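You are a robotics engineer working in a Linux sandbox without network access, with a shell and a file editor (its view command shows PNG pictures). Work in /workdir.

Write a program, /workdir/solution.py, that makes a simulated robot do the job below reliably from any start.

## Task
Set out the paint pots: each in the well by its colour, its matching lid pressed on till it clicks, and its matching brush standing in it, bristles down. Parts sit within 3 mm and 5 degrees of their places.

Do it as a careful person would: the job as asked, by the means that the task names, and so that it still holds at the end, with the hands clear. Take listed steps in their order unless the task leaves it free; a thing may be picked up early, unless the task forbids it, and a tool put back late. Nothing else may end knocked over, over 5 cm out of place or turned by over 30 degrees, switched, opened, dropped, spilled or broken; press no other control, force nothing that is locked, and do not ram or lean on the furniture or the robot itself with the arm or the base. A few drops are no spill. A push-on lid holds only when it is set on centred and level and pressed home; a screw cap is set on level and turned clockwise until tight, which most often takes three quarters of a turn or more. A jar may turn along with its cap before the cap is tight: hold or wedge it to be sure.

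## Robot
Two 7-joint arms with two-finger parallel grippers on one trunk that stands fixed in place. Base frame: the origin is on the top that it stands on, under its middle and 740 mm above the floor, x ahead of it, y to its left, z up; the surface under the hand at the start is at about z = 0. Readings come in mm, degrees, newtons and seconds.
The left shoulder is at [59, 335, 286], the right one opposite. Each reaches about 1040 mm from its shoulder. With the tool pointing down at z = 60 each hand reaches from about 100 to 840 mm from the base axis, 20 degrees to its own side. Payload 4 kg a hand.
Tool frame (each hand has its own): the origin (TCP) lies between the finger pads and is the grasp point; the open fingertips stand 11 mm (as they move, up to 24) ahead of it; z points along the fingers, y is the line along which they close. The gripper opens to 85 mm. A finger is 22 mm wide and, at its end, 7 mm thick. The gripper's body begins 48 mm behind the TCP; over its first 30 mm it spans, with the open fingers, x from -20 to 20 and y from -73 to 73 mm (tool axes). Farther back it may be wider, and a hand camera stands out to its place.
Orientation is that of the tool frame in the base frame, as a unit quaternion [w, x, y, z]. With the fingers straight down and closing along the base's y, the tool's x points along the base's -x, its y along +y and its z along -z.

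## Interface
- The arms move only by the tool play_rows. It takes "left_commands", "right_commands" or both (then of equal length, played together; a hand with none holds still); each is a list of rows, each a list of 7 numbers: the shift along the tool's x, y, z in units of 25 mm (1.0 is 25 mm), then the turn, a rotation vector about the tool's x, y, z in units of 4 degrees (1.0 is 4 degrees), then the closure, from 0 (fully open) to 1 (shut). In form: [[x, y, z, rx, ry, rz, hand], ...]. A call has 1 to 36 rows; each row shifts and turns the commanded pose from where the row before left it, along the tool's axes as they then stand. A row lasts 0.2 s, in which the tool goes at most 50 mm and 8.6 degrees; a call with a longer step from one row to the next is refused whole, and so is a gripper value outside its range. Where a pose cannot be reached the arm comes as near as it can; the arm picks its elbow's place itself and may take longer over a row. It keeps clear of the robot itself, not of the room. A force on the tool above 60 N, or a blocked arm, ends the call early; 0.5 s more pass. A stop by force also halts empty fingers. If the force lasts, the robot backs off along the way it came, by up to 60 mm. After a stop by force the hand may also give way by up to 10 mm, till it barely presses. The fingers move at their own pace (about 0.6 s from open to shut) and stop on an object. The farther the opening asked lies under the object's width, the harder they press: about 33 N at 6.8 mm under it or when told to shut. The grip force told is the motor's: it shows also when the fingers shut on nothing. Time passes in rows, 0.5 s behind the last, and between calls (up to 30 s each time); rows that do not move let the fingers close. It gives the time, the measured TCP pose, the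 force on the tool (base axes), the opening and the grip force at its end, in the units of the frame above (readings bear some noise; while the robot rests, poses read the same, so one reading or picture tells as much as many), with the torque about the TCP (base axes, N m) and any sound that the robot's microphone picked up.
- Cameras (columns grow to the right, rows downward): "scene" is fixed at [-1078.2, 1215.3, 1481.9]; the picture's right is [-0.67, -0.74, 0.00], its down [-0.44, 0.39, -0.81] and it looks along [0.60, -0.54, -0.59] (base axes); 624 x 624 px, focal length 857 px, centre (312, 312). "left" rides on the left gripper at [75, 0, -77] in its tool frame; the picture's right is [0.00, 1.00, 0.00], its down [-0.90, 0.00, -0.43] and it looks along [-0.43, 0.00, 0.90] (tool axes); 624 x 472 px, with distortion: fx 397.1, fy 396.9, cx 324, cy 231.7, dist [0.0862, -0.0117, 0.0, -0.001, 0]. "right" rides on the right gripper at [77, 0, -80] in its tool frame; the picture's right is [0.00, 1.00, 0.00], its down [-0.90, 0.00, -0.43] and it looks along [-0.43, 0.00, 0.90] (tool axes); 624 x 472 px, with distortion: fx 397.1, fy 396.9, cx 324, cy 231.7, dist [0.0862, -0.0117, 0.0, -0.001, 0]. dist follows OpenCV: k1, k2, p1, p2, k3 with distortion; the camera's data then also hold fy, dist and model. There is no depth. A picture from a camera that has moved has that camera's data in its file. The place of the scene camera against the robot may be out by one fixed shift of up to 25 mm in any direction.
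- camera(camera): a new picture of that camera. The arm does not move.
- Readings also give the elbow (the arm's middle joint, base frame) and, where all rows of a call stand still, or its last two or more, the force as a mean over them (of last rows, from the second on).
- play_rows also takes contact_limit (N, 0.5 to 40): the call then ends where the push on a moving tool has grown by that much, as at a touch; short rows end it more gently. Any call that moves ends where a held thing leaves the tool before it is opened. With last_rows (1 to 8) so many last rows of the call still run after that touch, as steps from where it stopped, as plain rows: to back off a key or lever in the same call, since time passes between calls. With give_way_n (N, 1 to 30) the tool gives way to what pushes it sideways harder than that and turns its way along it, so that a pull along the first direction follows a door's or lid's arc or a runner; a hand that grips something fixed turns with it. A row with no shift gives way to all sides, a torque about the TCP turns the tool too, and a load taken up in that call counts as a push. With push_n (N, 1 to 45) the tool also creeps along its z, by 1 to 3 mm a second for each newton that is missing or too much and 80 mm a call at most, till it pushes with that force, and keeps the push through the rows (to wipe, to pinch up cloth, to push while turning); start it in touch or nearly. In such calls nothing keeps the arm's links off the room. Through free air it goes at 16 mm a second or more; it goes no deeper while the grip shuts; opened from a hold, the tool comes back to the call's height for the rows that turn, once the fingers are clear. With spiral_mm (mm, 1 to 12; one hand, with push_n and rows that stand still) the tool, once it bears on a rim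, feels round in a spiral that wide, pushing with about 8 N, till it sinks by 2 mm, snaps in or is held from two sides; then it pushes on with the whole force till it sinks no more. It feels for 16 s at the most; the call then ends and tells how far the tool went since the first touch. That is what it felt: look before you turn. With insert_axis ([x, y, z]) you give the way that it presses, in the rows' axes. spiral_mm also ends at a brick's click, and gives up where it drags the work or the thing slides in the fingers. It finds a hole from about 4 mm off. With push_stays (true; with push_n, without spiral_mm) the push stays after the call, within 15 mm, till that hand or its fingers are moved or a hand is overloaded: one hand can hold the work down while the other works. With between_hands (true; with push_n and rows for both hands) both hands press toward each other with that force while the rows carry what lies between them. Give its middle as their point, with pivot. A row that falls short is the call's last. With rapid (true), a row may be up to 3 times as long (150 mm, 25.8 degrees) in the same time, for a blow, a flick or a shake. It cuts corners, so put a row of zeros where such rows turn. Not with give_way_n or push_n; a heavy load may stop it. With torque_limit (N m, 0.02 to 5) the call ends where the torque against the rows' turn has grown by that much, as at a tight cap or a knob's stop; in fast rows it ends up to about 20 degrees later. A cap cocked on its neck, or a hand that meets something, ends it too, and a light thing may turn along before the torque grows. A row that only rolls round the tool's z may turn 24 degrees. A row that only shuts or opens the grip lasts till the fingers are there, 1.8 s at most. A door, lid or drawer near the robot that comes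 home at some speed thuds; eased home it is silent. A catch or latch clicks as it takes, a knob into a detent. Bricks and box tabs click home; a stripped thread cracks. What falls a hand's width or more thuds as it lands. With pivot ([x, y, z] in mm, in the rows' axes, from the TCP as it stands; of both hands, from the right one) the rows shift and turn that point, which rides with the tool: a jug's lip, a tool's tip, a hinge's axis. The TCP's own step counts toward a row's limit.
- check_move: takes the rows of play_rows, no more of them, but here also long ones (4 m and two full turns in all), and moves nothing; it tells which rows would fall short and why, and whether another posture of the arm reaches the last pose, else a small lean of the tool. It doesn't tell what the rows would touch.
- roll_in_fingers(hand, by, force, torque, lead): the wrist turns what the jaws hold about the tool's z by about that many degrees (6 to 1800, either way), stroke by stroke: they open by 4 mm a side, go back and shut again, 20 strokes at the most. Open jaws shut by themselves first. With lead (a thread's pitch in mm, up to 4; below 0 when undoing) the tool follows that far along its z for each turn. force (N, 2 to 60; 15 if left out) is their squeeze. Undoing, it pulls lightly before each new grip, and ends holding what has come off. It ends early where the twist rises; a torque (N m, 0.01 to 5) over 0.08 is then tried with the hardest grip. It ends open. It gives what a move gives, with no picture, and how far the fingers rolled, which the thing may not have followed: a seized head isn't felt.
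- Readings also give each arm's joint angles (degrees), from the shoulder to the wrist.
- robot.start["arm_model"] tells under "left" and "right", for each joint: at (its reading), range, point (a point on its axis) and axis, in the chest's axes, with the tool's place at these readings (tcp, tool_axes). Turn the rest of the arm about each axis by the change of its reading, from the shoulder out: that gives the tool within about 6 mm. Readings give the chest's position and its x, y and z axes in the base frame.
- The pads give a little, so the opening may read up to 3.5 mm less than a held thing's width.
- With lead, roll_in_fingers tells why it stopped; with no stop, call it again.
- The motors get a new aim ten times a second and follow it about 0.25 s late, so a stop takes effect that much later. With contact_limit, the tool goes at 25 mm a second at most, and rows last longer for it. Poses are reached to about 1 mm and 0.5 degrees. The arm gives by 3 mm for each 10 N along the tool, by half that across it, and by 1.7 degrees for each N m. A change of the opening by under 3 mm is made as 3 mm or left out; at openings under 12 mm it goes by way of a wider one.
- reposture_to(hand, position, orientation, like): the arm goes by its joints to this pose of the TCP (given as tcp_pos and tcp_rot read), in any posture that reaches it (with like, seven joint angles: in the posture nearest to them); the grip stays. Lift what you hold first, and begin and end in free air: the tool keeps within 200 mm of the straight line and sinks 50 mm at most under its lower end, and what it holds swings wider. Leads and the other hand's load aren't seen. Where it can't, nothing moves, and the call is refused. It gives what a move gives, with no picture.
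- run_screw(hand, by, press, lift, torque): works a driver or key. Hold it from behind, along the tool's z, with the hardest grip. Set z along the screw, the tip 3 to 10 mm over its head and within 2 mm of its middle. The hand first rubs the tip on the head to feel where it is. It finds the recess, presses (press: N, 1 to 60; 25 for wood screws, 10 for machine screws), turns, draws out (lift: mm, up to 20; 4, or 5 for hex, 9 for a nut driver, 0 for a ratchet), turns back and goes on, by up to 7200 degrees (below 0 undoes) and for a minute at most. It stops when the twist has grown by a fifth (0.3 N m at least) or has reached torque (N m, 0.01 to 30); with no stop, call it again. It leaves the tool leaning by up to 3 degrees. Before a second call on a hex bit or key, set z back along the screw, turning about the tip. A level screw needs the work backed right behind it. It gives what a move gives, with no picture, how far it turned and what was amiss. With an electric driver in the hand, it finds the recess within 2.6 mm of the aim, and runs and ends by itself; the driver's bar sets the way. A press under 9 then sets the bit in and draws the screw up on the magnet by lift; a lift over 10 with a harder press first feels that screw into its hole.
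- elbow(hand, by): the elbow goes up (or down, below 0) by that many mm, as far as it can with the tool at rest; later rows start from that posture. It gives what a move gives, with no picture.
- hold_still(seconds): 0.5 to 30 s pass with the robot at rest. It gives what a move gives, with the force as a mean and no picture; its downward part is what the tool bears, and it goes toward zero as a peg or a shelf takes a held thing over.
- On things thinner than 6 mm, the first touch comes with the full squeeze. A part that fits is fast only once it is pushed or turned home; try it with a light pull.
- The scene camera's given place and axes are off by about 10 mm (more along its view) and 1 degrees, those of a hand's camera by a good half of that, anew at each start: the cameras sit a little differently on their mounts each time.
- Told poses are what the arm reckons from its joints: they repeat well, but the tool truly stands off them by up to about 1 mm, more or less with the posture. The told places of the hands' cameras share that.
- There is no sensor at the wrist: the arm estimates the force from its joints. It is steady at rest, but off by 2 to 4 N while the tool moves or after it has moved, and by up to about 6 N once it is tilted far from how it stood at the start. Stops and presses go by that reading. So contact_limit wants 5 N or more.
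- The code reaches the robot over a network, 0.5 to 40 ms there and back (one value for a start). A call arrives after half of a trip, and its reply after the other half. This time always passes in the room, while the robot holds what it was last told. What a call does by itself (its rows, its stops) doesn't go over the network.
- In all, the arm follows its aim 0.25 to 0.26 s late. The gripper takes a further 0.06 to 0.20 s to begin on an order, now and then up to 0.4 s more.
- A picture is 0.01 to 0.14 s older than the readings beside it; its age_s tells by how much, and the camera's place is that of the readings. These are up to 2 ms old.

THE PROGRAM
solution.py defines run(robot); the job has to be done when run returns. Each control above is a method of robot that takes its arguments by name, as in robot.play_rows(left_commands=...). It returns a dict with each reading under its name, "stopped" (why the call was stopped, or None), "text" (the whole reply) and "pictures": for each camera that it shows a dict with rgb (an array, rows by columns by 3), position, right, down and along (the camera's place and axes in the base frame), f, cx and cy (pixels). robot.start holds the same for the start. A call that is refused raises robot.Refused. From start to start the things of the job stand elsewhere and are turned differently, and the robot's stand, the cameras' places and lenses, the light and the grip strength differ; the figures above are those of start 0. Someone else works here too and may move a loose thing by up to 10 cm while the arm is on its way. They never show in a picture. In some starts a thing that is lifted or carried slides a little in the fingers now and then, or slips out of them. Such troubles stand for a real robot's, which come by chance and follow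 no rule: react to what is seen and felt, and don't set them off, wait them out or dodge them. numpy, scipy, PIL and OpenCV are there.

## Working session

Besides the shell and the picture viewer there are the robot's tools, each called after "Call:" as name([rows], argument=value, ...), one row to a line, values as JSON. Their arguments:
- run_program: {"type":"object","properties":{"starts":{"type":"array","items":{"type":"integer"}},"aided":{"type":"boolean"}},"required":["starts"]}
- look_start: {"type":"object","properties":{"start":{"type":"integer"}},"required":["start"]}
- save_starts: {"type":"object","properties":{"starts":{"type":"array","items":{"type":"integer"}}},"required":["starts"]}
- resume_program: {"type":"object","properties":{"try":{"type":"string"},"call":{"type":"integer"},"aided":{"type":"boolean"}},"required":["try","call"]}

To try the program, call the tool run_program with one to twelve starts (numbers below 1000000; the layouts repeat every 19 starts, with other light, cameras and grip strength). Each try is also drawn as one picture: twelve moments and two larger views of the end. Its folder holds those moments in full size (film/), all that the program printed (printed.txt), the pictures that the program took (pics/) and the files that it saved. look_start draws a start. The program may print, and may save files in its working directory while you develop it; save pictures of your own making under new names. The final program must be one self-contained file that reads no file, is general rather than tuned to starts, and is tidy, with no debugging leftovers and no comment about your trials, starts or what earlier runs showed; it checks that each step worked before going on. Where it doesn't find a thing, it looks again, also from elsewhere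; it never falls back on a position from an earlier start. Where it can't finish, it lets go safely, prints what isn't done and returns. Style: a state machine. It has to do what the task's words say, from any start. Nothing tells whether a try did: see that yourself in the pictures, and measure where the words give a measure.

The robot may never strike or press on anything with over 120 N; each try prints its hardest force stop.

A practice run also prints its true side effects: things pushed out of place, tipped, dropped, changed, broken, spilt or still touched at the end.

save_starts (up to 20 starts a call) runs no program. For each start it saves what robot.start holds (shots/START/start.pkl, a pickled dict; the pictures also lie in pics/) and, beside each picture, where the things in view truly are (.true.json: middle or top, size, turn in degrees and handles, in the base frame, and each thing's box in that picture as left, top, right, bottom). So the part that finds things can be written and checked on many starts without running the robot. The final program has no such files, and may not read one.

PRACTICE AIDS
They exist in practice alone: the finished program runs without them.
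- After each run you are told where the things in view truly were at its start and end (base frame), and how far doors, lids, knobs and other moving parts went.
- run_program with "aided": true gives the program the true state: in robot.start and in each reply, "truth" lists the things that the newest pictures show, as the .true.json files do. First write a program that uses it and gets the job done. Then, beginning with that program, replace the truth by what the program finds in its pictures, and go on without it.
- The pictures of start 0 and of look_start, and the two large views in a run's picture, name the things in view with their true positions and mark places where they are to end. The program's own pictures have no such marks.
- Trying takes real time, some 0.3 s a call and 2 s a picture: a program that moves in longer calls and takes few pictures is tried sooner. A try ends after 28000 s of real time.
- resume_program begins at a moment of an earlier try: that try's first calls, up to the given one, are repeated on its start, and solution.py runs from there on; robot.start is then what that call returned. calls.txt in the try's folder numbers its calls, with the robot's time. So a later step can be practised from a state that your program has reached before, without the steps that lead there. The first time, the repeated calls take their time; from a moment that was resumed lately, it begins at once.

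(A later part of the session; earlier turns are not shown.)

```bash
cd /workdir; cat dev/s4_vision.py
```

```text
# ---------------------------------------------------------------- pictures, and fitting outlines to them

RED, YELLOW, GREEN, BLUE, WOOD, WHITE, TABLE, OTHER = range(8)
HOLLOW = -1         # not a colour: an opening, which is darker than what is round it
PAINTS = {          # the range of hues and the least saturation of each
    RED: (-20, 11, 0.45), YELLOW: (36.5, 60, 0.66), GREEN: (64, 138, 0.3), BLUE: (218, 256, 0.3),
}


def classify(rgb):
    """A label for each pixel of a picture that is scaled so that the table top is (1, 1, 1)."""
    hue, saturation, value = cv2.split(cv2.cvtColor(cv2.GaussianBlur(rgb, (0, 0), 0.8), cv2.COLOR_RGB2HSV))
    hue = (hue + 30) % 360 - 30
    labels = np.full(hue.shape, OTHER, np.uint8)
    labels[(saturation < 0.15) & (value > 0.35) & (value < 1.6)] = TABLE
    labels[(saturation < 0.26) & (saturation > 0.06) & (value > 1.2) & (hue > -10) & (hue < 70)] = WHITE
    labels[(saturation > 0.26) & (hue > 13) & (hue < 38) & (value > 0.2)] = WOOD
    for label, (low, high, least) in PAINTS.items():
        labels[(hue > low) & (hue < high) & (saturation > least) & (value > 0.06)] = label
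    return labels


def table_colour(rgb):
    pixels = rgb[:280:4, ::4].reshape(-1, 3).astype(float)
    return np.median(pixels[pixels.min(axis=1) > 0.7 * pixels.max(axis=1)], axis=0)


def sample(image, pixels):
    pixels = pixels.astype(np.float32)
    return cv2.remap(image, pixels[..., 0], pixels[..., 1], cv2.INTER_LINEAR)


def in_sight(eye, points, solids):
    """Whether the way from each point to the eye is free of the solids."""
    way = points[..., None, :] + np.geomspace(0.008, 0.85, 24)[:, None] * (eye - points)[..., None, :]
    return distance_to(solids, way, 1.0).min(axis=-1) > -1


@dataclass
class Piece:
    """A convex piece of a thing, with the label of its colour.  A mark lies on the thing's surface."""
    points: np.ndarray
    label: int = None
    mark: bool = False
    cone: float = 180.0         # it can be seen from within this angle of the thing's axis (below 0: of its other end)
    reach: float = np.inf       # a faint edge is looked for within so many pixels only


class Camera:
    """What is learnt of a hand's camera: its colour cast, and how it sits off its told place."""

    def __init__(self):
        self.grey = None
        self.error = np.zeros(6)


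class Picture:
    def __init__(self, shot, camera, tcp, tool, opening, arms=()):
        if camera.grey is None:
            camera.grey = table_colour(shot["rgb"])
        self.camera, self.tcp, self.tool, self.arms = camera, tcp, tool, list(arms)
        self.told = np.array(shot["position"]), np.array([shot["right"], shot["down"], shot["along"]])
        self.focal, self.middle = np.array([shot["f"], shot.get("fy", shot["f"])]), np.array([shot["cx"], shot["cy"]])
        matrix = np.array([[self.focal[0], 0, shot["cx"]], [0, self.focal[1], shot["cy"]], [0, 0, 1]])
        lens = np.array(shot.get("dist", np.zeros(5)), float)
        self.rgb = cv2.undistort((shot["rgb"] / camera.grey).astype(np.float32), matrix, lens)
        self.frame = cv2.undistort(np.ones(self.rgb.shape[:2], np.float32), matrix, lens) > 0.99
        self.labels, self.opening = classify(self.rgb), opening
        self.settle()

    def placed(self, error):
        position, axes = self.told
        return position + error[:3] @ axes, turn(error[3:], 1.0).T @ axes

    def settle(self):
        """Takes up the camera's latest calibration, and marks what the fingers leave clear."""
        self.position, self.axes = self.placed(self.camera.error)
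        self.clear = self.frame.copy()
        tip, y = fingertip(self.opening), self.opening / 2
        for side in (-1, 1):
            for corners in (grid([-12.0, 12.0], [y - 0.5, y + 9], [tip + 1.5, tip - 40]),
                            grid([-10.0, 10.0], [y + 5, y + 16], [tip - 4, tip - 40]),
                            grid([-16.0, 16.0], [y, y + 34], [tip - 36, tip - 56])):
                self.clear &= ~self.region([self.tcp + (np.transpose(corners) * [1, side, 1]) @ self.tool.T], 1)

    def project(self, local):
        """Pixels of points that are given in the camera's axes."""
        return local[..., :2] / np.maximum(local[..., 2:], 5.0) * self.focal + self.middle

    def pixels(self, points):
        return self.project((points - self.position) @ self.axes.T)

    def at_height(self, pixels, height):
        rays = np.append((pixels - self.middle) / self.focal, np.ones(np.shape(pixels)[:-1] + (1,)), axis=-1) @ self.axes
        return self.position + rays * ((height - self.position[2]) / np.minimum(rays[..., 2], -1e-3))[..., None]

    def shows(self, pixels):
        column, row = np.moveaxis(np.round(pixels).astype(int), -1, 0)
        inside = (column > 1) & (column < self.clear.shape[1] - 2) & (row > 1) & (row < self.clear.shape[0] - 2)
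        return inside & self.clear[row * inside, column * inside]

    def region(self, bodies, grow=0):
        """The pixels that convex bodies cover."""
        mask = np.zeros(self.labels.shape, np.uint8)
        for points in bodies:
            local = (points - self.position) @ self.axes.T
            front, behind = local[local[:, 2] > 10], local[local[:, 2] <= 10][:, None]
            cuts = behind + (front - behind) * (10 - behind[..., 2:]) / (front - behind)[..., 2:]
            if len(front):
                pixels = self.project(np.vstack([front, cuts.reshape(-1, 3)]))
                cv2.fillConvexPoly(mask, cv2.convexHull(np.round(pixels * 4).astype(np.int32)), 1, shift=2)
        return cv2.dilate(mask, np.ones((2 * grow + 1, 2 * grow + 1), np.uint8)) > 0

    def outline(self, pieces, origin, rotation, solids):
        """For each piece, the points of its outline that can be seen, with their pixels and normals."""
        pieces = [q for q in pieces
                  if angle(-origin - rotation @ q.points.mean(axis=0), q.cone * rotation[:, 2]) <= abs(q.cone)]
        hulls = []
        for piece in pieces:
            pixels = self.project(origin + piece.points @ rotation.T)
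            order = cv2.convexHull(pixels.astype(np.float32), returnPoints=False)[:, 0]
            sides = np.roll(pixels[order], -1, axis=0) - pixels[order]
            hulls.append((piece.points[order], pixels[order], sides, unit(sides[:, ::-1] * [1, -1])))
        for piece, (corners, _, sides, normals) in zip(pieces, hulls):
            ends = np.cumsum(np.minimum(np.linalg.norm(sides, axis=1), 500) + 1e-6)
            place = np.interp(np.arange(0, ends[-1] - 1, max(3.0, ends[-1] / 150)), np.r_[0, ends], np.arange(len(ends) + 1))
            k, share = place.astype(int), place[:, None] % 1
            points = corners[k] * (1 - share) + corners[(k + 1) % len(corners)] * share
            local = origin + points @ rotation.T
            pixels = self.project(local)
            keep = (local[:, 2] > 20) & self.shows(pixels - 3 * normals[k]) & self.shows(pixels + 3 * normals[k])
            for other, (_, around, _, outward) in zip(pieces, hulls):
                if other is not piece and not piece.mark:
                    keep &= (pixels @ outward.T - np.sum(around * outward, axis=1)).max(axis=1) > 3
            keep[keep] = in_sight(self.position, self.position + local[keep] @ self.axes, [*solids, *self.arms])
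            yield piece, points[keep], pixels[keep], normals[k][keep]

    def edges(self, pieces, origin, rotation, reach, solids):
        """Looks along each outline's normals for its edge: points, edge pixels, normals, and which were found."""
        steps = np.arange(-reach - 5, reach + 5.1, 0.5)
        nearness = (np.abs(steps) <= reach) * (1 - 0.15 * np.abs(steps) / reach)
        result = [(np.zeros((0, 3)), np.zeros((0, 2)), np.zeros((0, 2)), np.zeros(0, bool))]
        for piece, points, pixels, normals in self.outline(pieces, origin, rotation, solids):
            if not len(points) or reach > piece.reach:
                continue
            line, rows = pixels[:, None] + steps[:, None] * normals[:, None], np.arange(len(points))
            colours = sum(sample(self.rgb, line + k * normals[:, None, ::-1] * [1, -1]) for k in (-1.3, 0, 1.3)) / 3
            slope = np.roll(colours, 2, axis=1) - np.roll(colours, -2, axis=1)
            least = 0.02 + 0.06 * np.linalg.norm(colours[:, len(steps) // 2], axis=1)
            strength = (-1.7 * slope.mean(axis=2) if piece.label == HOLLOW else np.linalg.norm(slope, axis=2)) * nearness
            found = strength.max(axis=1) > least
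            if piece.label not in (None, HOLLOW):
                # The edge of the piece's colour is taken.  Where there is none, as before a thing of the
                # same colour or where the surface mirrors its surroundings, any edge close by will do.
                member = np.float32(self.labels == piece.label)
                within = sample(member, pixels[:, None] - [[4], [8], [14]] * normals[:, None])
                found &= (reach <= 5) & (within.max(axis=1) > 0.5)
                member = sample(member + np.float32(0.5) * ((self.labels <= BLUE) & (piece.label > BLUE)), line)
                contrast = sum(np.roll(member, k, axis=1) - np.roll(member, -k, axis=1) for k in (2, 4, 6)) / 3
                best = (contrast * nearness).argmax(axis=1)
                inner, outer = colours[rows, best - 5], colours[rows, best + 5]
                step = inner - outer                    # less most of what mere shading can do
                step -= 0.7 * unit(inner) * np.sum(unit(inner) * step, axis=1, keepdims=True)
                coloured, close = contrast[rows, best] > 0.6, np.abs(steps - steps[best, None]) <= 2.5
                strength[coloured] = (np.einsum("nkc,nc->nk", slope, step) * close)[coloured]
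                found |= coloured
            best = np.clip(strength.argmax(axis=1), 1, len(steps) - 2)
            before, peak, after = (strength[rows, best + k] for k in (-1, 0, 1))
            shift = steps[best] + 0.25 * np.clip((after - before) / np.maximum(2 * peak - before - after, 1e-6), -1, 1)
            edge = pixels + shift[:, None] * normals
            result.append((points, edge, normals, found & self.shows(edge + 2 * normals)))
        return [np.concatenate(column) for column in zip(*result)]


def fit(pictures, pieces, view, start, spread, ranges, solids=()):
    """Fits a thing's outline to pictures.  view(x, picture) gives the thing's origin and axes in the camera's.

    x is held near start by spread; ranges are the search ranges of the rounds in pixels.  Returns x
    and, for each picture, how many outline points it shows and how many of those lie on an edge.
    """
    size, count = len(start), len(pictures)
    sway = 0.7 if count > 1 else 1e-3           # each picture's told place is a little off
    start, spread = np.r_[start, np.zeros(3 * count)], np.r_[spread, np.full(3 * count, sway)]

    def seen(x, k):
        origin, rotation = view(x[:size], pictures[k])
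        return origin + x[size + 3 * k:size + 3 * k + 3], rotation

    def misses(x, k):
        points, edge, normals, found = edges[k]
        origin, rotation = seen(x, k)
        return np.sum((pictures[k].project(origin + points[found] @ rotation.T) - edge[found]) * normals[found], axis=1)

    x, nudges = start.copy(), np.eye(len(start)) * 0.01
    for reach in ranges:
        edges = [pictures[k].edges(pieces, *seen(x, k), reach, solids) for k in range(count)]
        for scale in (reach / 2, reach / 4, reach / 4):
            normal, gradient = np.diag(2.0 / spread ** 2), 2.0 * (x - start) / spread ** 2
            for k in range(count):
                free = np.r_[:size, size + 3 * k:size + 3 * k + 3]
                miss = misses(x, k)
                rate = np.array([misses(x + nudges[j], k) - miss for j in free]) / 0.01
                weighted = rate / (1 + (miss / scale) ** 2)
                normal[np.ix_(free, free)] += weighted @ rate.T
                gradient[free] += weighted @ miss
            x = x - np.linalg.solve(normal, gradient)
    return x[:size], np.array([(len(edges[k][0]), np.sum(np.abs(misses(x, k)) < 1.3)) for k in range(count)]).reshape(-1, 2)


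def in_camera(position, axes, origin, rotation):
    return axes @ (origin - position), axes @ rotation


def standing(place, picture):
    return in_camera(picture.position, picture.axes, np.r_[place[:2], 0.0], turn(UP, place[2]))


def ring(height, radius, middle=(0.0, 0.0)):
    t = np.linspace(0, 2 * np.pi, 48, endpoint=False)
    return np.c_[np.c_[np.cos(t), np.sin(t)] * radius + middle, np.full(len(t), height)]


def cuboid(xs, ys, zs):
    return np.transpose(grid(xs, ys, zs)).astype(float)


def blobs(mask, least):
    count, labels, stats, _ = cv2.connectedComponentsWithStats(mask.astype(np.uint8))
    return [np.argwhere(labels == k)[:, ::-1] for k in range(1, count) if stats[k, cv2.CC_STAT_AREA] >= least]


# ---------------------------------------------------------------- the tray and the other furniture

def dots(scene):
    return [Piece(ring(TRAY_TOP, DOT_SIZE, (DOT_OFFSET, y)), COLOURS.index(c), True) for c, y in scene.wells.items()]


def openings(kind, height=0.0, middle=(0.0, 0.0)):
    """The marks on an upright part: a pot's opening; a lid's mouth and hole, and from below its spout and rim."""
    circles = {"pot": [(30.2, 22.8, HOLLOW, 75, np.inf)],
               "lid": [(22.5, 18.8, None, 70, 5), (11.6, 7.3, HOLLOW, 42, np.inf),
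                       (-22.5, 7.1, HOLLOW, -55, np.inf), (9.3, 26.2, HOLLOW, -55, 5)]}
    return [Piece(ring(height + along, radius, middle), label, True, cone, reach)
            for along, radius, label, cone, reach in circles.get(kind, [])]


def tray_marks(scene):
    """The marks on the tray that can be seen, with the openings of the parts that are set in it."""
    marks = dots(scene) + [Piece(cuboid([TRAY_NEAR, TRAY_FAR], [-TRAY_HALF, TRAY_HALF], [TRAY_TOP]), None, True)]
    for colour, y in scene.wells.items():
        top = next((kind for kind in KINDS[::-1] if (kind, colour) in scene.done), None)
        if top is None:
            marks.append(Piece(ring(TRAY_TOP, WELL_RADIUS, (0, y)), None, True))
        else:
            marks += openings(top, HOME_HEIGHT[top], (0, y))
    return marks


def find_tray(picture, scene):
    """Looks for four colour spots in a row, and notes the tray's place and which well is which."""
    spots = []
    for label in range(4):
        for blob in blobs((picture.labels == label) & picture.clear, 100):
            points = picture.at_height(blob, TRAY_TOP)[:, :2]
            if np.all(np.abs(2 * np.sqrt(np.linalg.eigvalsh(np.cov(points.T))) - DOT_SIZE) < 5):
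                spots.append((label, points.mean(axis=0)))
    offsets = (np.arange(4) - 1.5) * WELL_PITCH
    for row in combinations(sorted(spots, key=lambda spot: spot[1][1]), 4):
        labels, points = [spot[0] for spot in row], np.array([spot[1] for spot in row])
        middle, direction = points.mean(axis=0), unit(points[-1] - points[0])
< truncated lines 271-317 >
....labels == label, 1.0, -1.0) * (picture.clear & (picture.labels > BLUE))
            votes = sample(votes.astype(np.float32), picture.pixels(self.cells + height * UP))
            total, count = total + votes, count + np.abs(votes)
        return total / count

    def extent(self, inside):
        """The least and greatest x and y of the rectangle round a point that takes in the most table top."""
        top = np.maximum(self.view(TABLE, 0.0) + np.maximum(self.view(WHITE, 0.0), 0), -0.5) - 0.02
        bounds = np.add.outer(inside[:2], [-300.0, 300.0])
        for k in (0, 1, 0):
            values, others = (self.x, self.y) if k == 0 else (self.y, self.x)
            strip = np.compress((others > bounds[1 - k, 0]) & (others < bounds[1 - k, 1]), top, axis=1 - k)
            total, before = np.cumsum(strip.sum(axis=1 - k)), values < inside[k]
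            bounds[k] = values[before][total[before].argmin()], values[~before][total[~before].argmax()]
        return bounds

    def search(self, view, pattern, yaws):
        """How well (up to 1), and where, a pattern of rectangles (low, high, weight) agrees best with a view."""
        half = 60
        offsets = self.cells[:2 * half + 1, :2 * half + 1] - self.cells[half, half] + UP
        best = (-np.inf, None)
        for yaw in yaws:
            kernel = sum(weight * (Box((0, 0, yaw), (*low, 0), (*high, 2)).distance(offsets) < 0)
                         for low, high, weight in pattern)
            score = cv2.filter2D(view, -1, np.float32(kernel / np.abs(kernel).sum()), borderType=cv2.BORDER_CONSTANT)
            i, j = np.unravel_index(score.argmax(), score.shape)
            if score[i, j] > best[0]:
                best = score[i, j], np.array([self.x[i], self.y[j], yaw])
        return best


def leaflet_sheet():
    return np.array([(LEAFLET_LEAN * h, y, LEAFLET_HIGH * h) for h in (0, 1) for y in (-LEAFLET_HALF, LEAFLET_HALF)])


def racks():
    """The pieces of the lid block and of the brush rest."""
    x, y, z = np.array(BLOCK_SIZE) / [2, 2, 1]
    block = [cuboid([-x, x], [-y, y], [0, z])]
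    x, y, z = np.array(REST_SIZE) / [2, 2, 1]
    rest = [cuboid([-x, x], [-y, y], [0, REST_PLATE])]
    rest += [cuboid([s - 5, s + 5], [-y, y], [0, z]) for s in (-REST_RAIL, REST_RAIL)]
    return {"block": [Piece(body, WOOD) for body in block], "rest": [Piece(body, WOOD) for body in rest]}


def refined(place, pieces, pictures, solids):
    """The place of a piece of furniture, fitted to the pictures that show it, and how well they bear it out."""
    near = [p for p in pictures if p.shows(p.pixels(on_table(place, np.vstack([q.points for q in pieces])))).any()]
    place, support = fit(near, pieces, standing, place, [8, 8, 3], (10, 6, 3), solids)
    return place, support[:, 1].sum() / (support[:, 0].sum() + 50)


def refit_racks(pictures, point, scene):
    """Corrects, from close pictures, the place of the lid block or the brush rest if it is at a point."""
    for thing, pieces in racks().items():
        place = getattr(scene, thing)
        if place is not None and distance_to(replace(Scene(), **{thing: place}).furniture(), point, 60.0) < 60:
            better, score = refined(place, pieces, pictures, replace(scene, **{thing: None}).things())
            setattr(scene, thing, better if score > 0.25 else place)


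def find_furniture(pictures, scene):
    """Notes the table's edges and the places of the leaflet, the lid block and the brush rest."""
    plan = Map(pictures)
    scene.table = plan.extent(scene.tray)
    within = scene.on_top(plan.cells)
    foot = [((0, -LEAFLET_HALF), (40, LEAFLET_HALF), 2), ((-20, -LEAFLET_HALF - 25), (40, LEAFLET_HALF + 25), -1)]
    score, place = plan.search(plan.view(WHITE, 0.0) * within, foot, np.arange(-45, 46, 3))
    scene.leaflet = refined(place, [Piece(leaflet_sheet(), WHITE)], pictures, [])[0] if score > 0.3 else None
    scene.block = scene.rest = None
    for thing, pieces in racks().items():
        solids, corner = scene.furniture(), np.vstack([piece.points for piece in pieces]).max(axis=0)
        view = plan.view(WOOD, corner[2] * 0.6)
        view[distance_to(solids, plan.cells + UP, 10.0) < 4] = -0.3
        pattern = [(-corner[:2], corner[:2], 2), (-corner[:2] - 14, corner[:2] + 14, -1)]
        score, place = plan.search(np.where(within, view, -1), pattern, np.arange(-90, 90, 3))
        setattr(scene, thing, refined(place, pieces, pictures, solids)[0] if score > 0.3 else None)


# ---------------------------------------------------------------- the parts in the pictures

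# The painted pieces of each part as (along, radius), and the ways it can lie as (height, tilt).
PROFILE = {
    "pot": [[(-30, 23.4), (-27.9, 24.75), (27.9, 24.75), (30, 23.4)]],
    "lid": [[(9.3, 28.2), (21.5, 28.2), (22.5, 27.2)], [(-22.5, 8.8), (9.3, 8.8)]],
    "brush": [[(-35, 5.5), (50, 5.5), (78, 4), (80, 2.5)]],
}
RESTING = {
    "pot": [(30, 0), (25, 90), (30, 180)],
    "lid": [(22.5, 0), (28.5, 0), (20, 60), (29, 90), (22.5, 180)],
    "brush": [(24, 90), (5.5, 90), (33.5, 90), (43.5, 90)],
}
BASE_SATURATION = {"red": 0.63, "yellow": 0.72, "green": 0.44, "blue": 0.60}     # of a pot's flat underside


def part_pieces(key):
    def turned(profile):
        return np.vstack([ring(along, radius) for along, radius in profile])

    pieces = [Piece(turned(profile), COLOURS.index(key[1])) for profile in PROFILE[key[0]]] + openings(key[0])
    if key[0] == "brush":
        ferrule, bristles = [(-59, 5.3), (-35, 5.3)], [(-80, 2), (-76, 4), (-68, 5.2), (-59, 4.6)]
        pieces += [Piece(turned(ferrule)), Piece(turned(bristles), WOOD)]
    return pieces


def part_bodies(kind, pose):
    """The whole part as convex bodies, for masking it in pictures."""
    return [pose.centre + piece.points @ swing(UP, pose.axis).T for piece in part_pieces((kind, COLOURS[0]))]


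def turned_round(colour, pose, pictures, solids):
    """How much (0 to 0.5) a pot seems to face the other way.

    Its base looks plain and pale.  Its opening is unevenly lit and deep in colour, less so at a slant.
    """
    doubt = 0.0
    for picture, end in product(pictures, (1, -1)):
        points = pose.centre + np.vstack([ring(30 * end, radius)[::2] for radius in (6, 12, 18)]) @ swing(UP, pose.axis).T
        slant, pixels = angle(picture.position - pose.at(30 * end), end * pose.axis), picture.pixels(points)
        seen = picture.shows(pixels) & in_sight(picture.position, points, [*solids, *picture.arms])
        if slant < 80 and seen.mean() > 0.7:
            blur = 2 * picture.focal[0] / np.linalg.norm(picture.position - pose.centre)
            shades = sample(cv2.GaussianBlur(picture.rgb, (0, 0), blur), pixels[None, seen])[0] + 1e-4
            mean, light = shades.mean(axis=0), shades.max(axis=1)
            depth = 1 - mean.min() / mean.max() - BASE_SATURATION[colour]
            doubt -= end * (5 * depth + 0.68 * np.log(light.std() / light.mean() + 1e-3) + slant / 60)
    return np.clip(doubt, 0, 0.5)


def measure(key, pose, pictures, solids, spread, reach=8, hinge=None, squeeze=0.0):
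    """Fits a part to the pictures.  Returns its pose and how well they bear it out (0 to 1).

    spread is for its shift, its tilt about the hinge (a level one if none is given), and its swing;
    reach is the search range in pixels, and squeeze the share by which it is narrowed along the hinge.
    """
    hinge = across(pose.axis)[0] if hinge is None else hinge
    turns, upright = np.array([hinge, np.cross(pose.axis, hinge)]), swing(UP, pose.axis)
    upright -= squeeze * np.outer(hinge, hinge @ upright)

    def view(x, picture):
        return in_camera(picture.position, picture.axes, pose.centre + x[:3], turn(x[3:] @ turns, 1.0) @ upright)

    results = []
    for ranges in ((reach, reach / 2 + 2, 5, 3, 2), (5, 4, 3, 2)):
        x, support = fit(pictures, part_pieces(key), view, np.zeros(5), spread, ranges, solids)
        shown, agreeing = support.sum(axis=0)
        results.append((Pose(pose.centre + x[:3], turn(x[3:] @ turns, 1.0) @ pose.axis), agreeing / (shown + 5)))
        if not 0.25 < results[0][1] < 0.85:
            break
    fitted, score = max(results, key=lambda result: result[1])
    if key[0] == "pot":
        score *= 1 - turned_round(key[1], fitted, pictures, solids)
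    return fitted, score


def settled(kind, pose):
    """A measured pose, made exact where it is near to one of the ways in which the part rests."""
    for height, tilt in RESTING[kind]:
        if abs(pose.tilt() - tilt) < 3 and abs(pose.centre[2] - height) < 2.7:
            return Pose(np.r_[pose.centre[:2], height], turn(across(pose.axis)[0], tilt) @ UP)
    return pose


def printed(scene):
    """The colour spots on the tray's top and side, and the leaflet with its drawings, as convex bodies."""
    bodies = [on_table(scene.tray, dot.points) for dot in dots(scene)]
    bodies += [on_table(scene.tray, dot.points[:, ::-1] * [0, 1, 1] + [TRAY_NEAR, 0, 58]) for dot in dots(scene)]
    return bodies + ([] if scene.leaflet is None else [on_table(scene.leaflet, leaflet_sheet())])


def shows_change(picture, scene):
    """Whether a picture shows paint or wood on the table where none is known to be."""
    known = printed(scene) + [body for key, pose in scene.parts.items() for body in part_bodies(key[0], pose)]
    known += [solid.corners() for solid in scene.furniture()]
    scale = picture.position[2] / picture.focal[0]
    strange = (picture.labels <= WOOD) & picture.clear & ~picture.region(known, int(5 / scale) + 1)
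    points = picture.at_height(np.argwhere(cv2.erode(strange.astype(np.uint8), np.ones((3, 3), np.uint8)))[:, ::-1], 0.0)
    return scene.on_top(points, 15).sum() * scale ** 2 > 150


def patches(picture, key, scene):
    """The patches of a part's colour that nothing else accounts for, each as its pixels."""
    known = printed(scene) + [body for other, pose in scene.parts.items() if other[1] == key[1] and other != key
                              for body in part_bodies(other[0], pose)]
    mask = (picture.labels == COLOURS.index(key[1])) & picture.clear & ~picture.region(known, 2)
    return blobs(cv2.morphologyEx(mask.astype(np.uint8), cv2.MORPH_CLOSE, np.ones((3, 3))), 100)


def traces(key, pictures, scene):
    """Points on the table where a part's colour shows, the likeliest first."""
    found = [(len(blob), picture.at_height(blob.mean(axis=0), 25.0))
             for picture in pictures for blob in patches(picture, key, scene)]
    points = []
    for _, point in sorted(found, key=lambda trace: -trace[0]):
        if scene.on_top(point) and all(np.linalg.norm(point - other) > 70 for other in points):
            points.append(point)
    return points


def ways_to_lie(kind, anyhow):
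    """Heights of a part's middle and its axes: as it rests by itself, or anyhow, as after a fall."""
    ways = [(height, tilt, yaw) for height, tilt in RESTING[kind] for yaw in (range(0, 360, 6) if tilt % 180 else [0])]
    if anyhow:
        for tilt in range(0, 181, 10):
            depth = -part_points(kind, Pose(0 * UP, turn([0, 1, 0], tilt) @ UP))[:, 2].min()
            ways += product(depth + np.arange(0, 85, 14), [tilt], range(0, 360, 12) if tilt % 180 else [0])
    height, tilt, yaw = np.transpose(ways)
    return height, turn(UP, yaw) @ turn([0, 1, 0], tilt)


def guesses(picture, key, scene, anyhow):
    """Poses of a part, each with its misfit in mm, whose outlines are like a patch of its colour."""
    heights, frames = ways_to_lie(key[0], anyhow)
    points = np.vstack([ring(*circle)[::3] for profile in PROFILE[key[0]] for circle in profile]) @ frames.transpose(0, 2, 1)
    compass, found = ring(0, 1)[::2, :2], []
    for blob in patches(picture, key, scene):
        middle = np.tile(blob.mean(axis=0), (len(frames), 1))
        for _ in range(2):
            centres = picture.at_height(middle, heights)
            excess = (blob @ compass.T).max(axis=0) - (picture.pixels(centres[:, None] + points) @ compass.T).max(axis=1)
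            shift = excess @ compass * 2 / len(compass)
            middle += shift
        misfit = np.sqrt(np.mean((excess - shift @ compass.T) ** 2, axis=1))
        misfit *= np.linalg.norm(centres - picture.position, axis=1) / picture.focal[0]
        likely = np.flatnonzero((misfit < 6) & scene.on_top(centres))
        found += [(misfit[k], Pose(centres[k], frames[k, :, 2])) for k in likely]
    return found


def rests(kind, pose, solids, sunk):
    """Whether a part could lie so: on something, and no deeper inside anything than sunk."""
    a, b, _ = SHAPE[kind][0]
    points = part_points(kind, pose)
    borne = min(points[:, 2].min(), distance_to(solids, points).min()) < 5
    return borne and distance_to(solids, pose.at(np.linspace(a, b, 81)[:, None])).min() > -sunk


def nearest(pictures, point):
    """The pictures that show a point, from the nearest on."""
    return sorted((p for p in pictures if p.shows(p.pixels(point))), key=lambda p: np.linalg.norm(p.position - point))[:4]


def locate(key, pictures, scene, anyhow=False):
    """The pose of a loose part that the pictures bear out best, and how well (None if it is not seen)."""
    solids, tried, best = scene.things(without=[key]), [], (None, 0.0)
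    poses = [(-1.0, scene.parts[key])] if key in scene.parts else []
    poses += [guess for picture in pictures for guess in guesses(picture, key, scene, anyhow)]
    for misfit, pose in sorted(poses, key=lambda guess: guess[0]):
        if len(tried) == (40 if anyhow else 6) or best[1] > 0.92:
            break
        if any(pose.is_near(old, 12, 15 if anyhow else 35) for old in tried):
            continue
        if misfit >= 0 and not rests(key[0], pose, solids, 25 if anyhow else 3.5):
            continue
        tried.append(pose)
        near = nearest(pictures, pose.centre)
        if near:
            spread = [10] * 5 if anyhow else [10, 10, 2, 3, 3 if pose.tilt() % 180 < 1 else 10]
            fitted, score = measure(key, pose, near, solids, spread, 14 if anyhow else 8)
            score -= 0.02 * max(abs(fitted.centre[2] - pose.centre[2]) - 2.5 * spread[2], 0)
            if score > best[1]:
                best = fitted, score
    return best


def seated(key, pictures, scene):
    """The pose of a part that is at or near its place, and how well the pictures bear it out."""
    home, best = scene.home(key), (None, 0.0)
    near, foot, brush = nearest(pictures, home.centre), SHAPE[key[0]][-1][0], key[0] == "brush"
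    solids = scene.things([key] + [("pot", key[1])] * (key[0] == "lid"))
    for tilt, yaw in [(0, 0), *product((3, 6) if brush else (), range(0, 360, 45))]:
        if near and best[1] < 0.8:
            axis = turn(UP, yaw) @ turn([0, 1, 0], tilt) @ UP
            guess = Pose(home.at(foot) - foot * axis, axis)
            found = measure(key, guess, near, solids, [3, 3, 0.7 if brush else 3, 3, 3], 14)
            best = max(best, found, key=lambda result: result[1])
    return best
```

```bash
cd /workdir; cat dev/s1_base.py; cat dev/s5_body.py
```

```text
"""Set out the paint pots: pots into their wells, lids pressed on, brushes stood in them.

The hand cameras are calibrated on the tray and map the table.  Each part is then found, picked
with a grasp that is planned together with its placement, measured in the fingers, placed and
checked.  The state machine that does this is the class Job at the end of the file.
Lengths are in mm and angles in degrees, in the robot's base frame.
"""
from collections import Counter
from contextlib import suppress
from dataclasses import dataclass, field, replace
from enum import Enum, auto
from itertools import combinations, product, takewhile

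import cv2
import numpy as np
from scipy.sparse.csgraph import dijkstra
from scipy.spatial.transform import Rotation

HANDS = ("left", "right")
KINDS = ("pot", "lid", "brush")
COLOURS = ("red", "yellow", "green", "blue")
UP = np.array([0.0, 0.0, 1.0])

# ---------------------------------------------------------------- dimensions of the paint set

TRAY_TOP, WELL_FLOOR, WELL_RADIUS, WELL_PITCH = 28.0, 8.0, 25.4, 80.0
TRAY_NEAR, TRAY_FAR, TRAY_HALF = -60.0, 40.0, 165.0     # the tray's sides, from the row of wells
DOT_OFFSET, DOT_SIZE = -44.0, (10.5, 17.0)              # the colour spot beside each well
BLOCK_SIZE = (70.0, 320.0, 38.0)
REST_SIZE, REST_PLATE, REST_RAIL = (110.0, 200.0, 26.0), 6.0, 45.0
LEAFLET_HALF, LEAFLET_HIGH, LEAFLET_LEAN, LEAFLET_DEEP = 210.0, 265.0, 125.0, 195.0

# Every part is turned about one axis, which points up when the part is in its place.  It is
# given as cylinders (from, to, radius) along that axis, measured from the part's middle.
SHAPE = {
    "pot": [(-30.0, 30.0, 25.0)],
    "lid": [(9.5, 22.5, 28.3), (-22.5, 9.5, 8.8)],
    "brush": [(-80.0, 80.0, 5.5)],
}
HOME_HEIGHT = {"pot": WELL_FLOOR + 30.0, "lid": WELL_FLOOR + 42.5, "brush": WELL_FLOOR + 90.0}


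# ---------------------------------------------------------------- geometry

def unit(v):
    return v / np.maximum(np.linalg.norm(v, axis=-1, keepdims=True), 1e-9)


def turn(axis, degrees):
    """Rotation matrices about an axis; both arguments may be arrays."""
    vector = np.asarray(axis, float) * np.radians(np.asarray(degrees, float))[..., None]
    return Rotation.from_rotvec(vector.reshape(-1, 3)).as_matrix().reshape(vector.shape[:-1] + (3, 3))


def apply(matrix, vector):
    return np.einsum("...ij,...j->...i", matrix, vector)


def angle(a, b):
    return np.degrees(np.arccos(np.clip(np.sum(unit(a) * unit(b), axis=-1), -1, 1)))


def across(axis):
    """Two unit vectors square to an axis, the first one level."""
    level = np.cross(UP, axis)
    level = unit(level) if np.linalg.norm(level) > 1e-3 else np.array([0.0, 1.0, 0.0])
    return level, np.cross(axis, level)


def swing(a, b):
    """The least rotation that takes direction a to direction b."""
    normal = np.cross(a, b)
    return turn(unit(normal) if np.linalg.norm(normal) > 1e-9 else across(a)[0], angle(a, b))


def tool_axes(yaw, tilt=0.0):
    """Tool axes with level jaws.  At yaw 0 the camera is on the robot's side; tilt lifts it."""
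    return turn(UP, yaw) @ turn([0, 1, 0], tilt) @ np.diag([-1.0, 1.0, -1.0])


def grid(*values):
    """All combinations of the values, one flat array for each."""
    return [g.ravel() for g in np.meshgrid(*values, indexing="ij")]


@dataclass
class Pose:
    """Where a part is: its middle and the direction of its axis."""
    centre: np.ndarray
    axis: np.ndarray

    def at(self, along):
        return self.centre + along * self.axis

    def raised(self, height):
        return Pose(self.centre + height * UP, self.axis)

    def tilt(self):
        return angle(self.axis, UP)

    def is_near(self, other, distance, degrees):
        return np.linalg.norm(self.centre - other.centre) < distance and angle(self.axis, other.axis) < degrees

    def seen_from(self, position, axes):
        return Pose(axes.T @ (self.centre - position), axes.T @ self.axis)

    def carried_to(self, position, axes):
        return Pose(position + axes @ self.centre, axes @ self.axis)


def on_table(place, points):
    """Points given in the frame of a thing that stands at place = (x, y, yaw)."""
    return np.asarray(points, float) @ turn(UP, place[2]).T + [place[0], place[1], 0.0]


class Box:
    def __init__(self, place, low, high):
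        low, high = np.array(low, float), np.array(high, float)
        self.axes, self.half = turn(UP, place[2]), (high - low) / 2
        self.centre = on_table(place, (low + high) / 2)
        self.extent = np.abs(self.axes) @ self.half

    def corners(self):
        return self.centre + (np.transpose(grid([-1, 1], [-1, 1], [-1, 1])) * self.half) @ self.axes.T

    def distance(self, points):
        over = np.abs((points - self.centre) @ self.axes) - self.half
        return np.linalg.norm(np.maximum(over, 0), axis=-1) + np.minimum(over.max(axis=-1), 0)


class Wedge(Box):
    """The leaflet: a box cut off by the leaning front sheet, whose foot is at the place."""

    def __init__(self, place):
        super().__init__(place, (0, -LEAFLET_HALF, 0), (LEAFLET_DEEP, LEAFLET_HALF, LEAFLET_HIGH))
        self.foot = on_table(place, (0, 0, 0))
        self.normal = self.axes @ unit(np.array([-LEAFLET_HIGH, 0, LEAFLET_LEAN]))

    def corners(self):
        corners, back = super().corners(), self.axes[:, 0]
        return corners - np.outer(np.maximum((corners - self.foot) @ self.normal, 0) / (self.normal @ back), back)

    def distance(self, points):
        return np.maximum(super().distance(points), (points - self.foot) @ self.normal)


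class Cylinder:
    def __init__(self, a, b, radius):
        a, b = np.array(a, float), np.array(b, float)
        self.centre, self.axis, self.radius = (a + b) / 2, unit(b - a), radius
        self.half = np.linalg.norm(b - a) / 2
        self.extent = np.abs(b - a) / 2 + radius

    def distance(self, points):
        offset = points - self.centre
        along = offset @ self.axis
        radial = np.sqrt(np.maximum(np.sum(offset * offset, axis=-1) - along * along, 0)) - self.radius
        axial = np.abs(along) - self.half
        return np.hypot(np.maximum(radial, 0), np.maximum(axial, 0)) + np.minimum(np.maximum(radial, axial), 0)


class Eased:
    """A solid that is taken to be smaller by a margin."""

    def __init__(self, solid, margin):
        self.solid, self.margin, self.centre, self.extent = solid, margin, solid.centre, solid.extent

    def distance(self, points):
        return self.solid.distance(points) + self.margin


def part_solids(kind, pose):
    return [Cylinder(pose.at(a), pose.at(b), r) for a, b, r in SHAPE[kind]]


def part_points(kind, pose):
    """Points all over a part's surface."""
    u, v = across(pose.axis)
    points = []
    for a, b, r in SHAPE[kind]:
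        s, t = grid(np.linspace(a, b, int((b - a) / 12) + 2), np.linspace(0, 2 * np.pi, int(r / 2) + 4, endpoint=False))
        points.append(pose.centre + np.outer(s, pose.axis) + r * (np.outer(np.cos(t), u) + np.outer(np.sin(t), v)))
    return np.vstack(points)


def distance_to(solids, points, reach=30.0):
    """Distance from each point to the nearest solid, cut off at reach (which may be an array)."""
    flat = points.reshape(-1, 3)
    result = np.broadcast_to(reach, points.shape[:-1]).astype(float).ravel()
    for solid in solids:
        near = np.flatnonzero(np.abs(flat[:, 2] - solid.centre[2]) < solid.extent[2] + result)
        for k in (1, 0):
            near = near[np.abs(flat[near, k] - solid.centre[k]) < solid.extent[k] + result[near]]
        if len(near):
            result[near] = np.minimum(result[near], solid.distance(flat[near]))
    return result.reshape(points.shape[:-1])


@dataclass
class Scene:
    """What is known of the table.  Parts are keyed by (kind, colour)."""
    tray: np.ndarray = None
    block: np.ndarray = None
    rest: np.ndarray = None
    leaflet: np.ndarray = None
    table: np.ndarray = field(default_factory=lambda: np.array([[0.0, 720.0], [-480.0, 480.0]]))    # its x and y bounds
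    wells: dict = field(default_factory=dict)       # colour -> offset along the row
    parts: dict = field(default_factory=dict)
    done: set = field(default_factory=set)          # the parts that were seen to be in their places

    def well(self, colour, height):
        return on_table(self.tray, (0, self.wells[colour], height))

    def home(self, key):
        return Pose(self.well(key[1], HOME_HEIGHT[key[0]]), UP)

    def on_top(self, points, margin=0.0):
        return np.all((points[..., :2] > self.table[:, 0] + margin) & (points[..., :2] < self.table[:, 1] - margin), axis=-1)

    def furniture(self):
        """The solids on the table that are not parts."""
        solids = []
        if self.tray is not None:
            solids.append(Box(self.tray, (TRAY_NEAR, -TRAY_HALF, 0), (TRAY_FAR, TRAY_HALF, TRAY_TOP)))
            solids.append(Box(self.tray, (-22, -TRAY_HALF - 20, 0), (2, TRAY_HALF + 20, 6)))
        if self.block is not None:
            x, y, z = BLOCK_SIZE
            solids.append(Box(self.block, (-x / 2, -y / 2, 0), (x / 2, y / 2, z)))
        if self.rest is not None:
            x, y, z = REST_SIZE
            solids.append(Box(self.rest, (-x / 2, -y / 2, 0), (x / 2, y / 2, REST_PLATE)))
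            solids += [Box(self.rest, (s - 5, -y / 2, 0), (s + 5, y / 2, z)) for s in (-REST_RAIL, REST_RAIL)]
        if self.leaflet is not None:
            solids.append(Wedge(self.leaflet))
        return solids

    def part_solids(self, without=()):
        return [solid for key, pose in self.parts.items() if key not in without for solid in part_solids(key[0], pose)]

    def things(self, without=()):
        return self.furniture() + self.part_solids(without)

    def room(self, floor=0.0):
        """The table (up to the height floor), the walls at two of its edges, and the robot's mast."""
        origin, far = (0, 0, 0), 3000
        solids = [Box(origin, (-far, -far, -far), (far, far, floor)),
                  Box(origin, (-far, -far, 0), (far, self.table[1, 0], far)),
                  Box(origin, (self.table[0, 1], -far, 0), (far, far, far)),
                  Cylinder((0, 0, 0), (0, 0, 100), 52), Box(origin, (-105, -35, 60), (65, 35, 115)),
                  Cylinder((0, 0, 100), (-190, 0, 760), 28), Box(origin, (-260, -90, 720), (-40, 90, 1100))]
        if self.leaflet is None:
            solids.append(Box(origin, (440, -far, 0), (far, far, LEAFLET_HIGH + 10)))
        return solids
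# ---------------------------------------------------------------- the robot

class Setback(Exception):
    """A step did not go as planned; the state machine looks again and starts the step anew."""


class NoWay(Setback):
    """An arm found no way to where it was to go."""


class Body:
    """The robot's readings, and its moves, which are checked against what is known of the scene."""

    def __init__(self, robot, scene):
        self.robot, self.scene = robot, scene
        self.readings = dict(robot.start)
        self.arms = {hand: Arm(robot.start, hand) for hand in HANDS}
        self.aim = {hand: FULL_OPENING for hand in HANDS}       # the opening that was last asked for
        self.goal = {hand: None for hand in HANDS}              # the pose that was last asked for
        self.load = {hand: None for hand in HANDS}              # (key, pose in the tool's axes)
        self.cameras = {hand: Camera() for hand in HANDS}
        self.clicked = False                                    # whether a click was heard since this was cleared
        self.rng = np.random.default_rng(0)

    def call(self, control, **arguments):
        try:
            self.readings.update(getattr(self.robot, control)(**arguments))
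        except self.robot.Refused as refusal:
            raise NoWay(f"{control} was refused: {refusal}") from refusal
        self.clicked |= any(sound in self.readings["text"] for sound in ("snap", "click"))

    def pose(self, hand):
        w, x, y, z = self.readings[hand + "_tcp_rot"]
        return np.array(self.readings[hand + "_tcp_pos"], float), Rotation.from_quat([x, y, z, w]).as_matrix()

    def angles(self, hand):
        return np.array(self.readings[hand + "_joint angles"], float)

    def opening(self, hand):
        return self.readings[hand + "_gripper_width"]

    def force(self, hand):
        return np.array(self.readings[hand + "_ft_force"], float)

    def holds(self, hand):
        return self.readings[hand + "_grip_force"] > 3 and self.opening(hand) > 5

    def other_arm(self, hand):
        other = other_hand(hand)
        return self.arms[other].solids(self.angles(other))

    def obstacles(self, hand):
        """Everything that a travelling hand has to keep clear of."""
        carried = [self.load[hand][0]] if self.load[hand] else []
        swaying = [Cylinder(pose.centre, pose.at(88), 16) for key, pose in self.scene.parts.items()
                   if key[0] == "brush" and pose.tilt() < 20]
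        return self.scene.room(TRAVEL_HEIGHT) + self.scene.things(without=carried) + swaying + self.other_arm(hand)

    def spheres(self, hand):
        spheres = hand_spheres(self.opening(hand))
        if self.load[hand]:
            (kind, _), held = self.load[hand]
            spheres = np.vstack([spheres, load_spheres(kind, held)])
        return spheres

    def rows(self, hand, rows, **options):
        """Plays rows of (shift, turn) in mm and degrees.  Tells whether they ran to their end."""
        commands = [[*map(float, np.r_[row[:3] / 25, row[3:] / 4]), 1 - self.aim[hand] / FULL_OPENING] for row in rows]
        self.call("play_rows", **{hand + "_commands": commands}, **options)
        if self.readings["stopped"] or "push_n" in options:
            self.goal[hand] = None
        return not self.readings["stopped"]

    def grip(self, hand, opening):
        self.aim[hand] = opening
        self.rows(hand, np.zeros((1, 6)))

    def slide(self, hand, position, axes=None, step=15.0, **options):
        """Moves the TCP in a straight line.  Tells whether it got there."""
        here, now = self.pose(hand)
        if self.goal[hand] and np.linalg.norm(self.goal[hand][0] - here) < 2:
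            here, now = self.goal[hand]
        self.goal[hand] = position, now if axes is None else axes
        twist = Rotation.from_matrix(now.T @ self.goal[hand][1]).as_rotvec(degrees=True)
        count = int(min(max(np.linalg.norm(position - here) / step, np.linalg.norm(twist) / 4), 35)) + 1
        frames = now @ turn(twist, np.arange(count) / count)
        ran = self.rows(hand, np.c_[(position - here) @ frames, np.tile(twist, (count, 1))] / count, **options)
        return ran and np.linalg.norm(self.pose(hand)[0] - position) < 3

    def move(self, hand, position, axes=None, gently=False):
        """A slide that has to get there."""
        if not (self.feel if gently else self.slide)(hand, position, axes):
            raise Setback(f"the {hand} hand fell short of its aim: {self.readings['stopped'] or 'out of reach'}")

    def feel(self, hand, position, axes=None):
        """Slides until the tool meets something.  Tells whether it got to its aim.

        The force reading drifts as the arm moves, so a stop counts only if a second push gets no further.
        """
        for _ in range(4):
            before = self.pose(hand)[0]
            self.slide(hand, position, axes, step=5, contact_limit=6)
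            gone, left = (np.linalg.norm(self.pose(hand)[0] - point) for point in (before, position))
            if left < 3 or gone < 3 or (self.load[hand] and not self.holds(hand)):
                break
        return left < 3

    def rise(self, hand):
        """Lifts a hand, with what it holds, straight up to the travel height."""
        for _ in range(3):
            position, axes = self.pose(hand)
            height = rise_needed(position[None], axes[None], self.spheres(hand))[0]
            if height < 3 or self.slide(hand, position + height * UP):
                return

    def let_go(self, hand, opening):
        """Opens the fingers and draws them back."""
        self.load[hand] = None
        self.grip(hand, opening)
        position, axes = self.pose(hand)
        self.slide(hand, position - BACK_OFF * axes[:, 2])
        self.rise(hand)

    def leg(self, hand, angles, position, axes):
        """Moves an arm by its joints.  Tells whether the robot took the order."""
        x, y, z, w = Rotation.from_matrix(axes).as_quat().tolist()
        try:
            self.call("reposture_to", hand=hand, position=position.tolist(), orientation=[w, x, y, z], like=angles.tolist())
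        except NoWay:
            return False
        self.goal[hand] = position, axes
        if self.readings["stopped"]:
            raise Setback(f"the {hand} arm was stopped: {self.readings['stopped']}")
        return True

    def route(self, hand, goal):
        """Postures that lead an arm to a goal, if need be by way of the stowed one (None if none are found)."""
        def path(start, end):
            return find_path(self.arms[hand], start, end, self.spheres(hand), self.obstacles(hand), self.rng)

        direct = path(self.angles(hand), goal)
        if direct or goal is STOWED or self.is_stowed(hand):
            return direct
        out, back = path(self.angles(hand), STOWED), path(STOWED, goal)
        return out and back and out + back

    def travel(self, hand, goal, position=None, axes=None):
        """Takes an arm to a posture along a free path; position and axes fix its last pose exactly."""
        arm = self.arms[hand]
        for longest in (150, 60, 25):
            now, path = self.angles(hand), self.route(hand, goal)
            if path is None:
                continue
            stops = [stop for a, b in zip([now] + path, path) for stop in short_legs(arm, a, b, longest)]
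            tcp, tool, _, _ = arm.forward(np.array(stops))
            if position is not None:
                tcp[-1], tool[-1] = position, axes
            if all(self.leg(hand, *stop) for stop in zip(stops, tcp, tool)):
                return
        raise NoWay(f"no free path for the {hand} arm")

    def is_stowed(self, hand):
        return np.abs(self.angles(hand) - STOWED).max() <= 5

    def stow(self, hand):
        """Takes an arm up and out of the way, after the other one if that hinders it."""
        try:
            if not self.is_stowed(hand):
                self.travel(hand, STOWED)
        except NoWay:
            self.travel(other_hand(hand), STOWED)
            self.travel(hand, STOWED)

    def picture(self, hand):
        self.call("hold_still", seconds=0.5)
        shot = self.robot.camera(camera=hand)["pictures"][hand]
        arms = self.other_arm(hand) + self.arms[hand].solids(self.angles(hand))[:2]
        return Picture(shot, self.cameras[hand], *self.pose(hand), self.opening(hand), arms)

    def look(self, hand, target, distance, slants=(0, 12, 25, 38), yaw=None, unlike=(), without=(), avoid=()):
        """Takes a picture of a point (None if the hand finds no place for that).

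        yaw is the wanted turn of the hand, unlike are directions of view to keep away from, without
        the parts that may be at the point, and avoid further solids to keep clear of.
        """
        target, solids = np.array(target, float), self.obstacles(hand) + list(avoid)
        angles, direction, yaws, cost = viewpoints(self.arms[hand], target, distance, solids, slants)
        screens = self.scene.room()[1:] + self.scene.things(without) + self.other_arm(hand) + [self.arms[hand].column]
        cost = cost + 2 * effort(angles, self.angles(hand)) + np.abs(angle(direction, -UP) - slants[0]) / 20
        cost += 5 * ~in_sight(target - distance * direction, target - 20 * direction, screens)
        if yaw is not None:
            cost += np.abs((yaws - yaw + 180) % 360 - 180) / 8
        for other in unlike:
            cost += np.maximum(45 - angle(direction, other), 0) / 5
        for k in np.argsort(cost)[:3]:
            try:
                self.travel(hand, angles[k])
            except NoWay:
                continue
            if self.aim[hand] != FULL_OPENING:
                self.grip(hand, FULL_OPENING)
            return self.picture(hand)
        return None


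def other_hand(hand):
    return HANDS[1 - HANDS.index(hand)]
```

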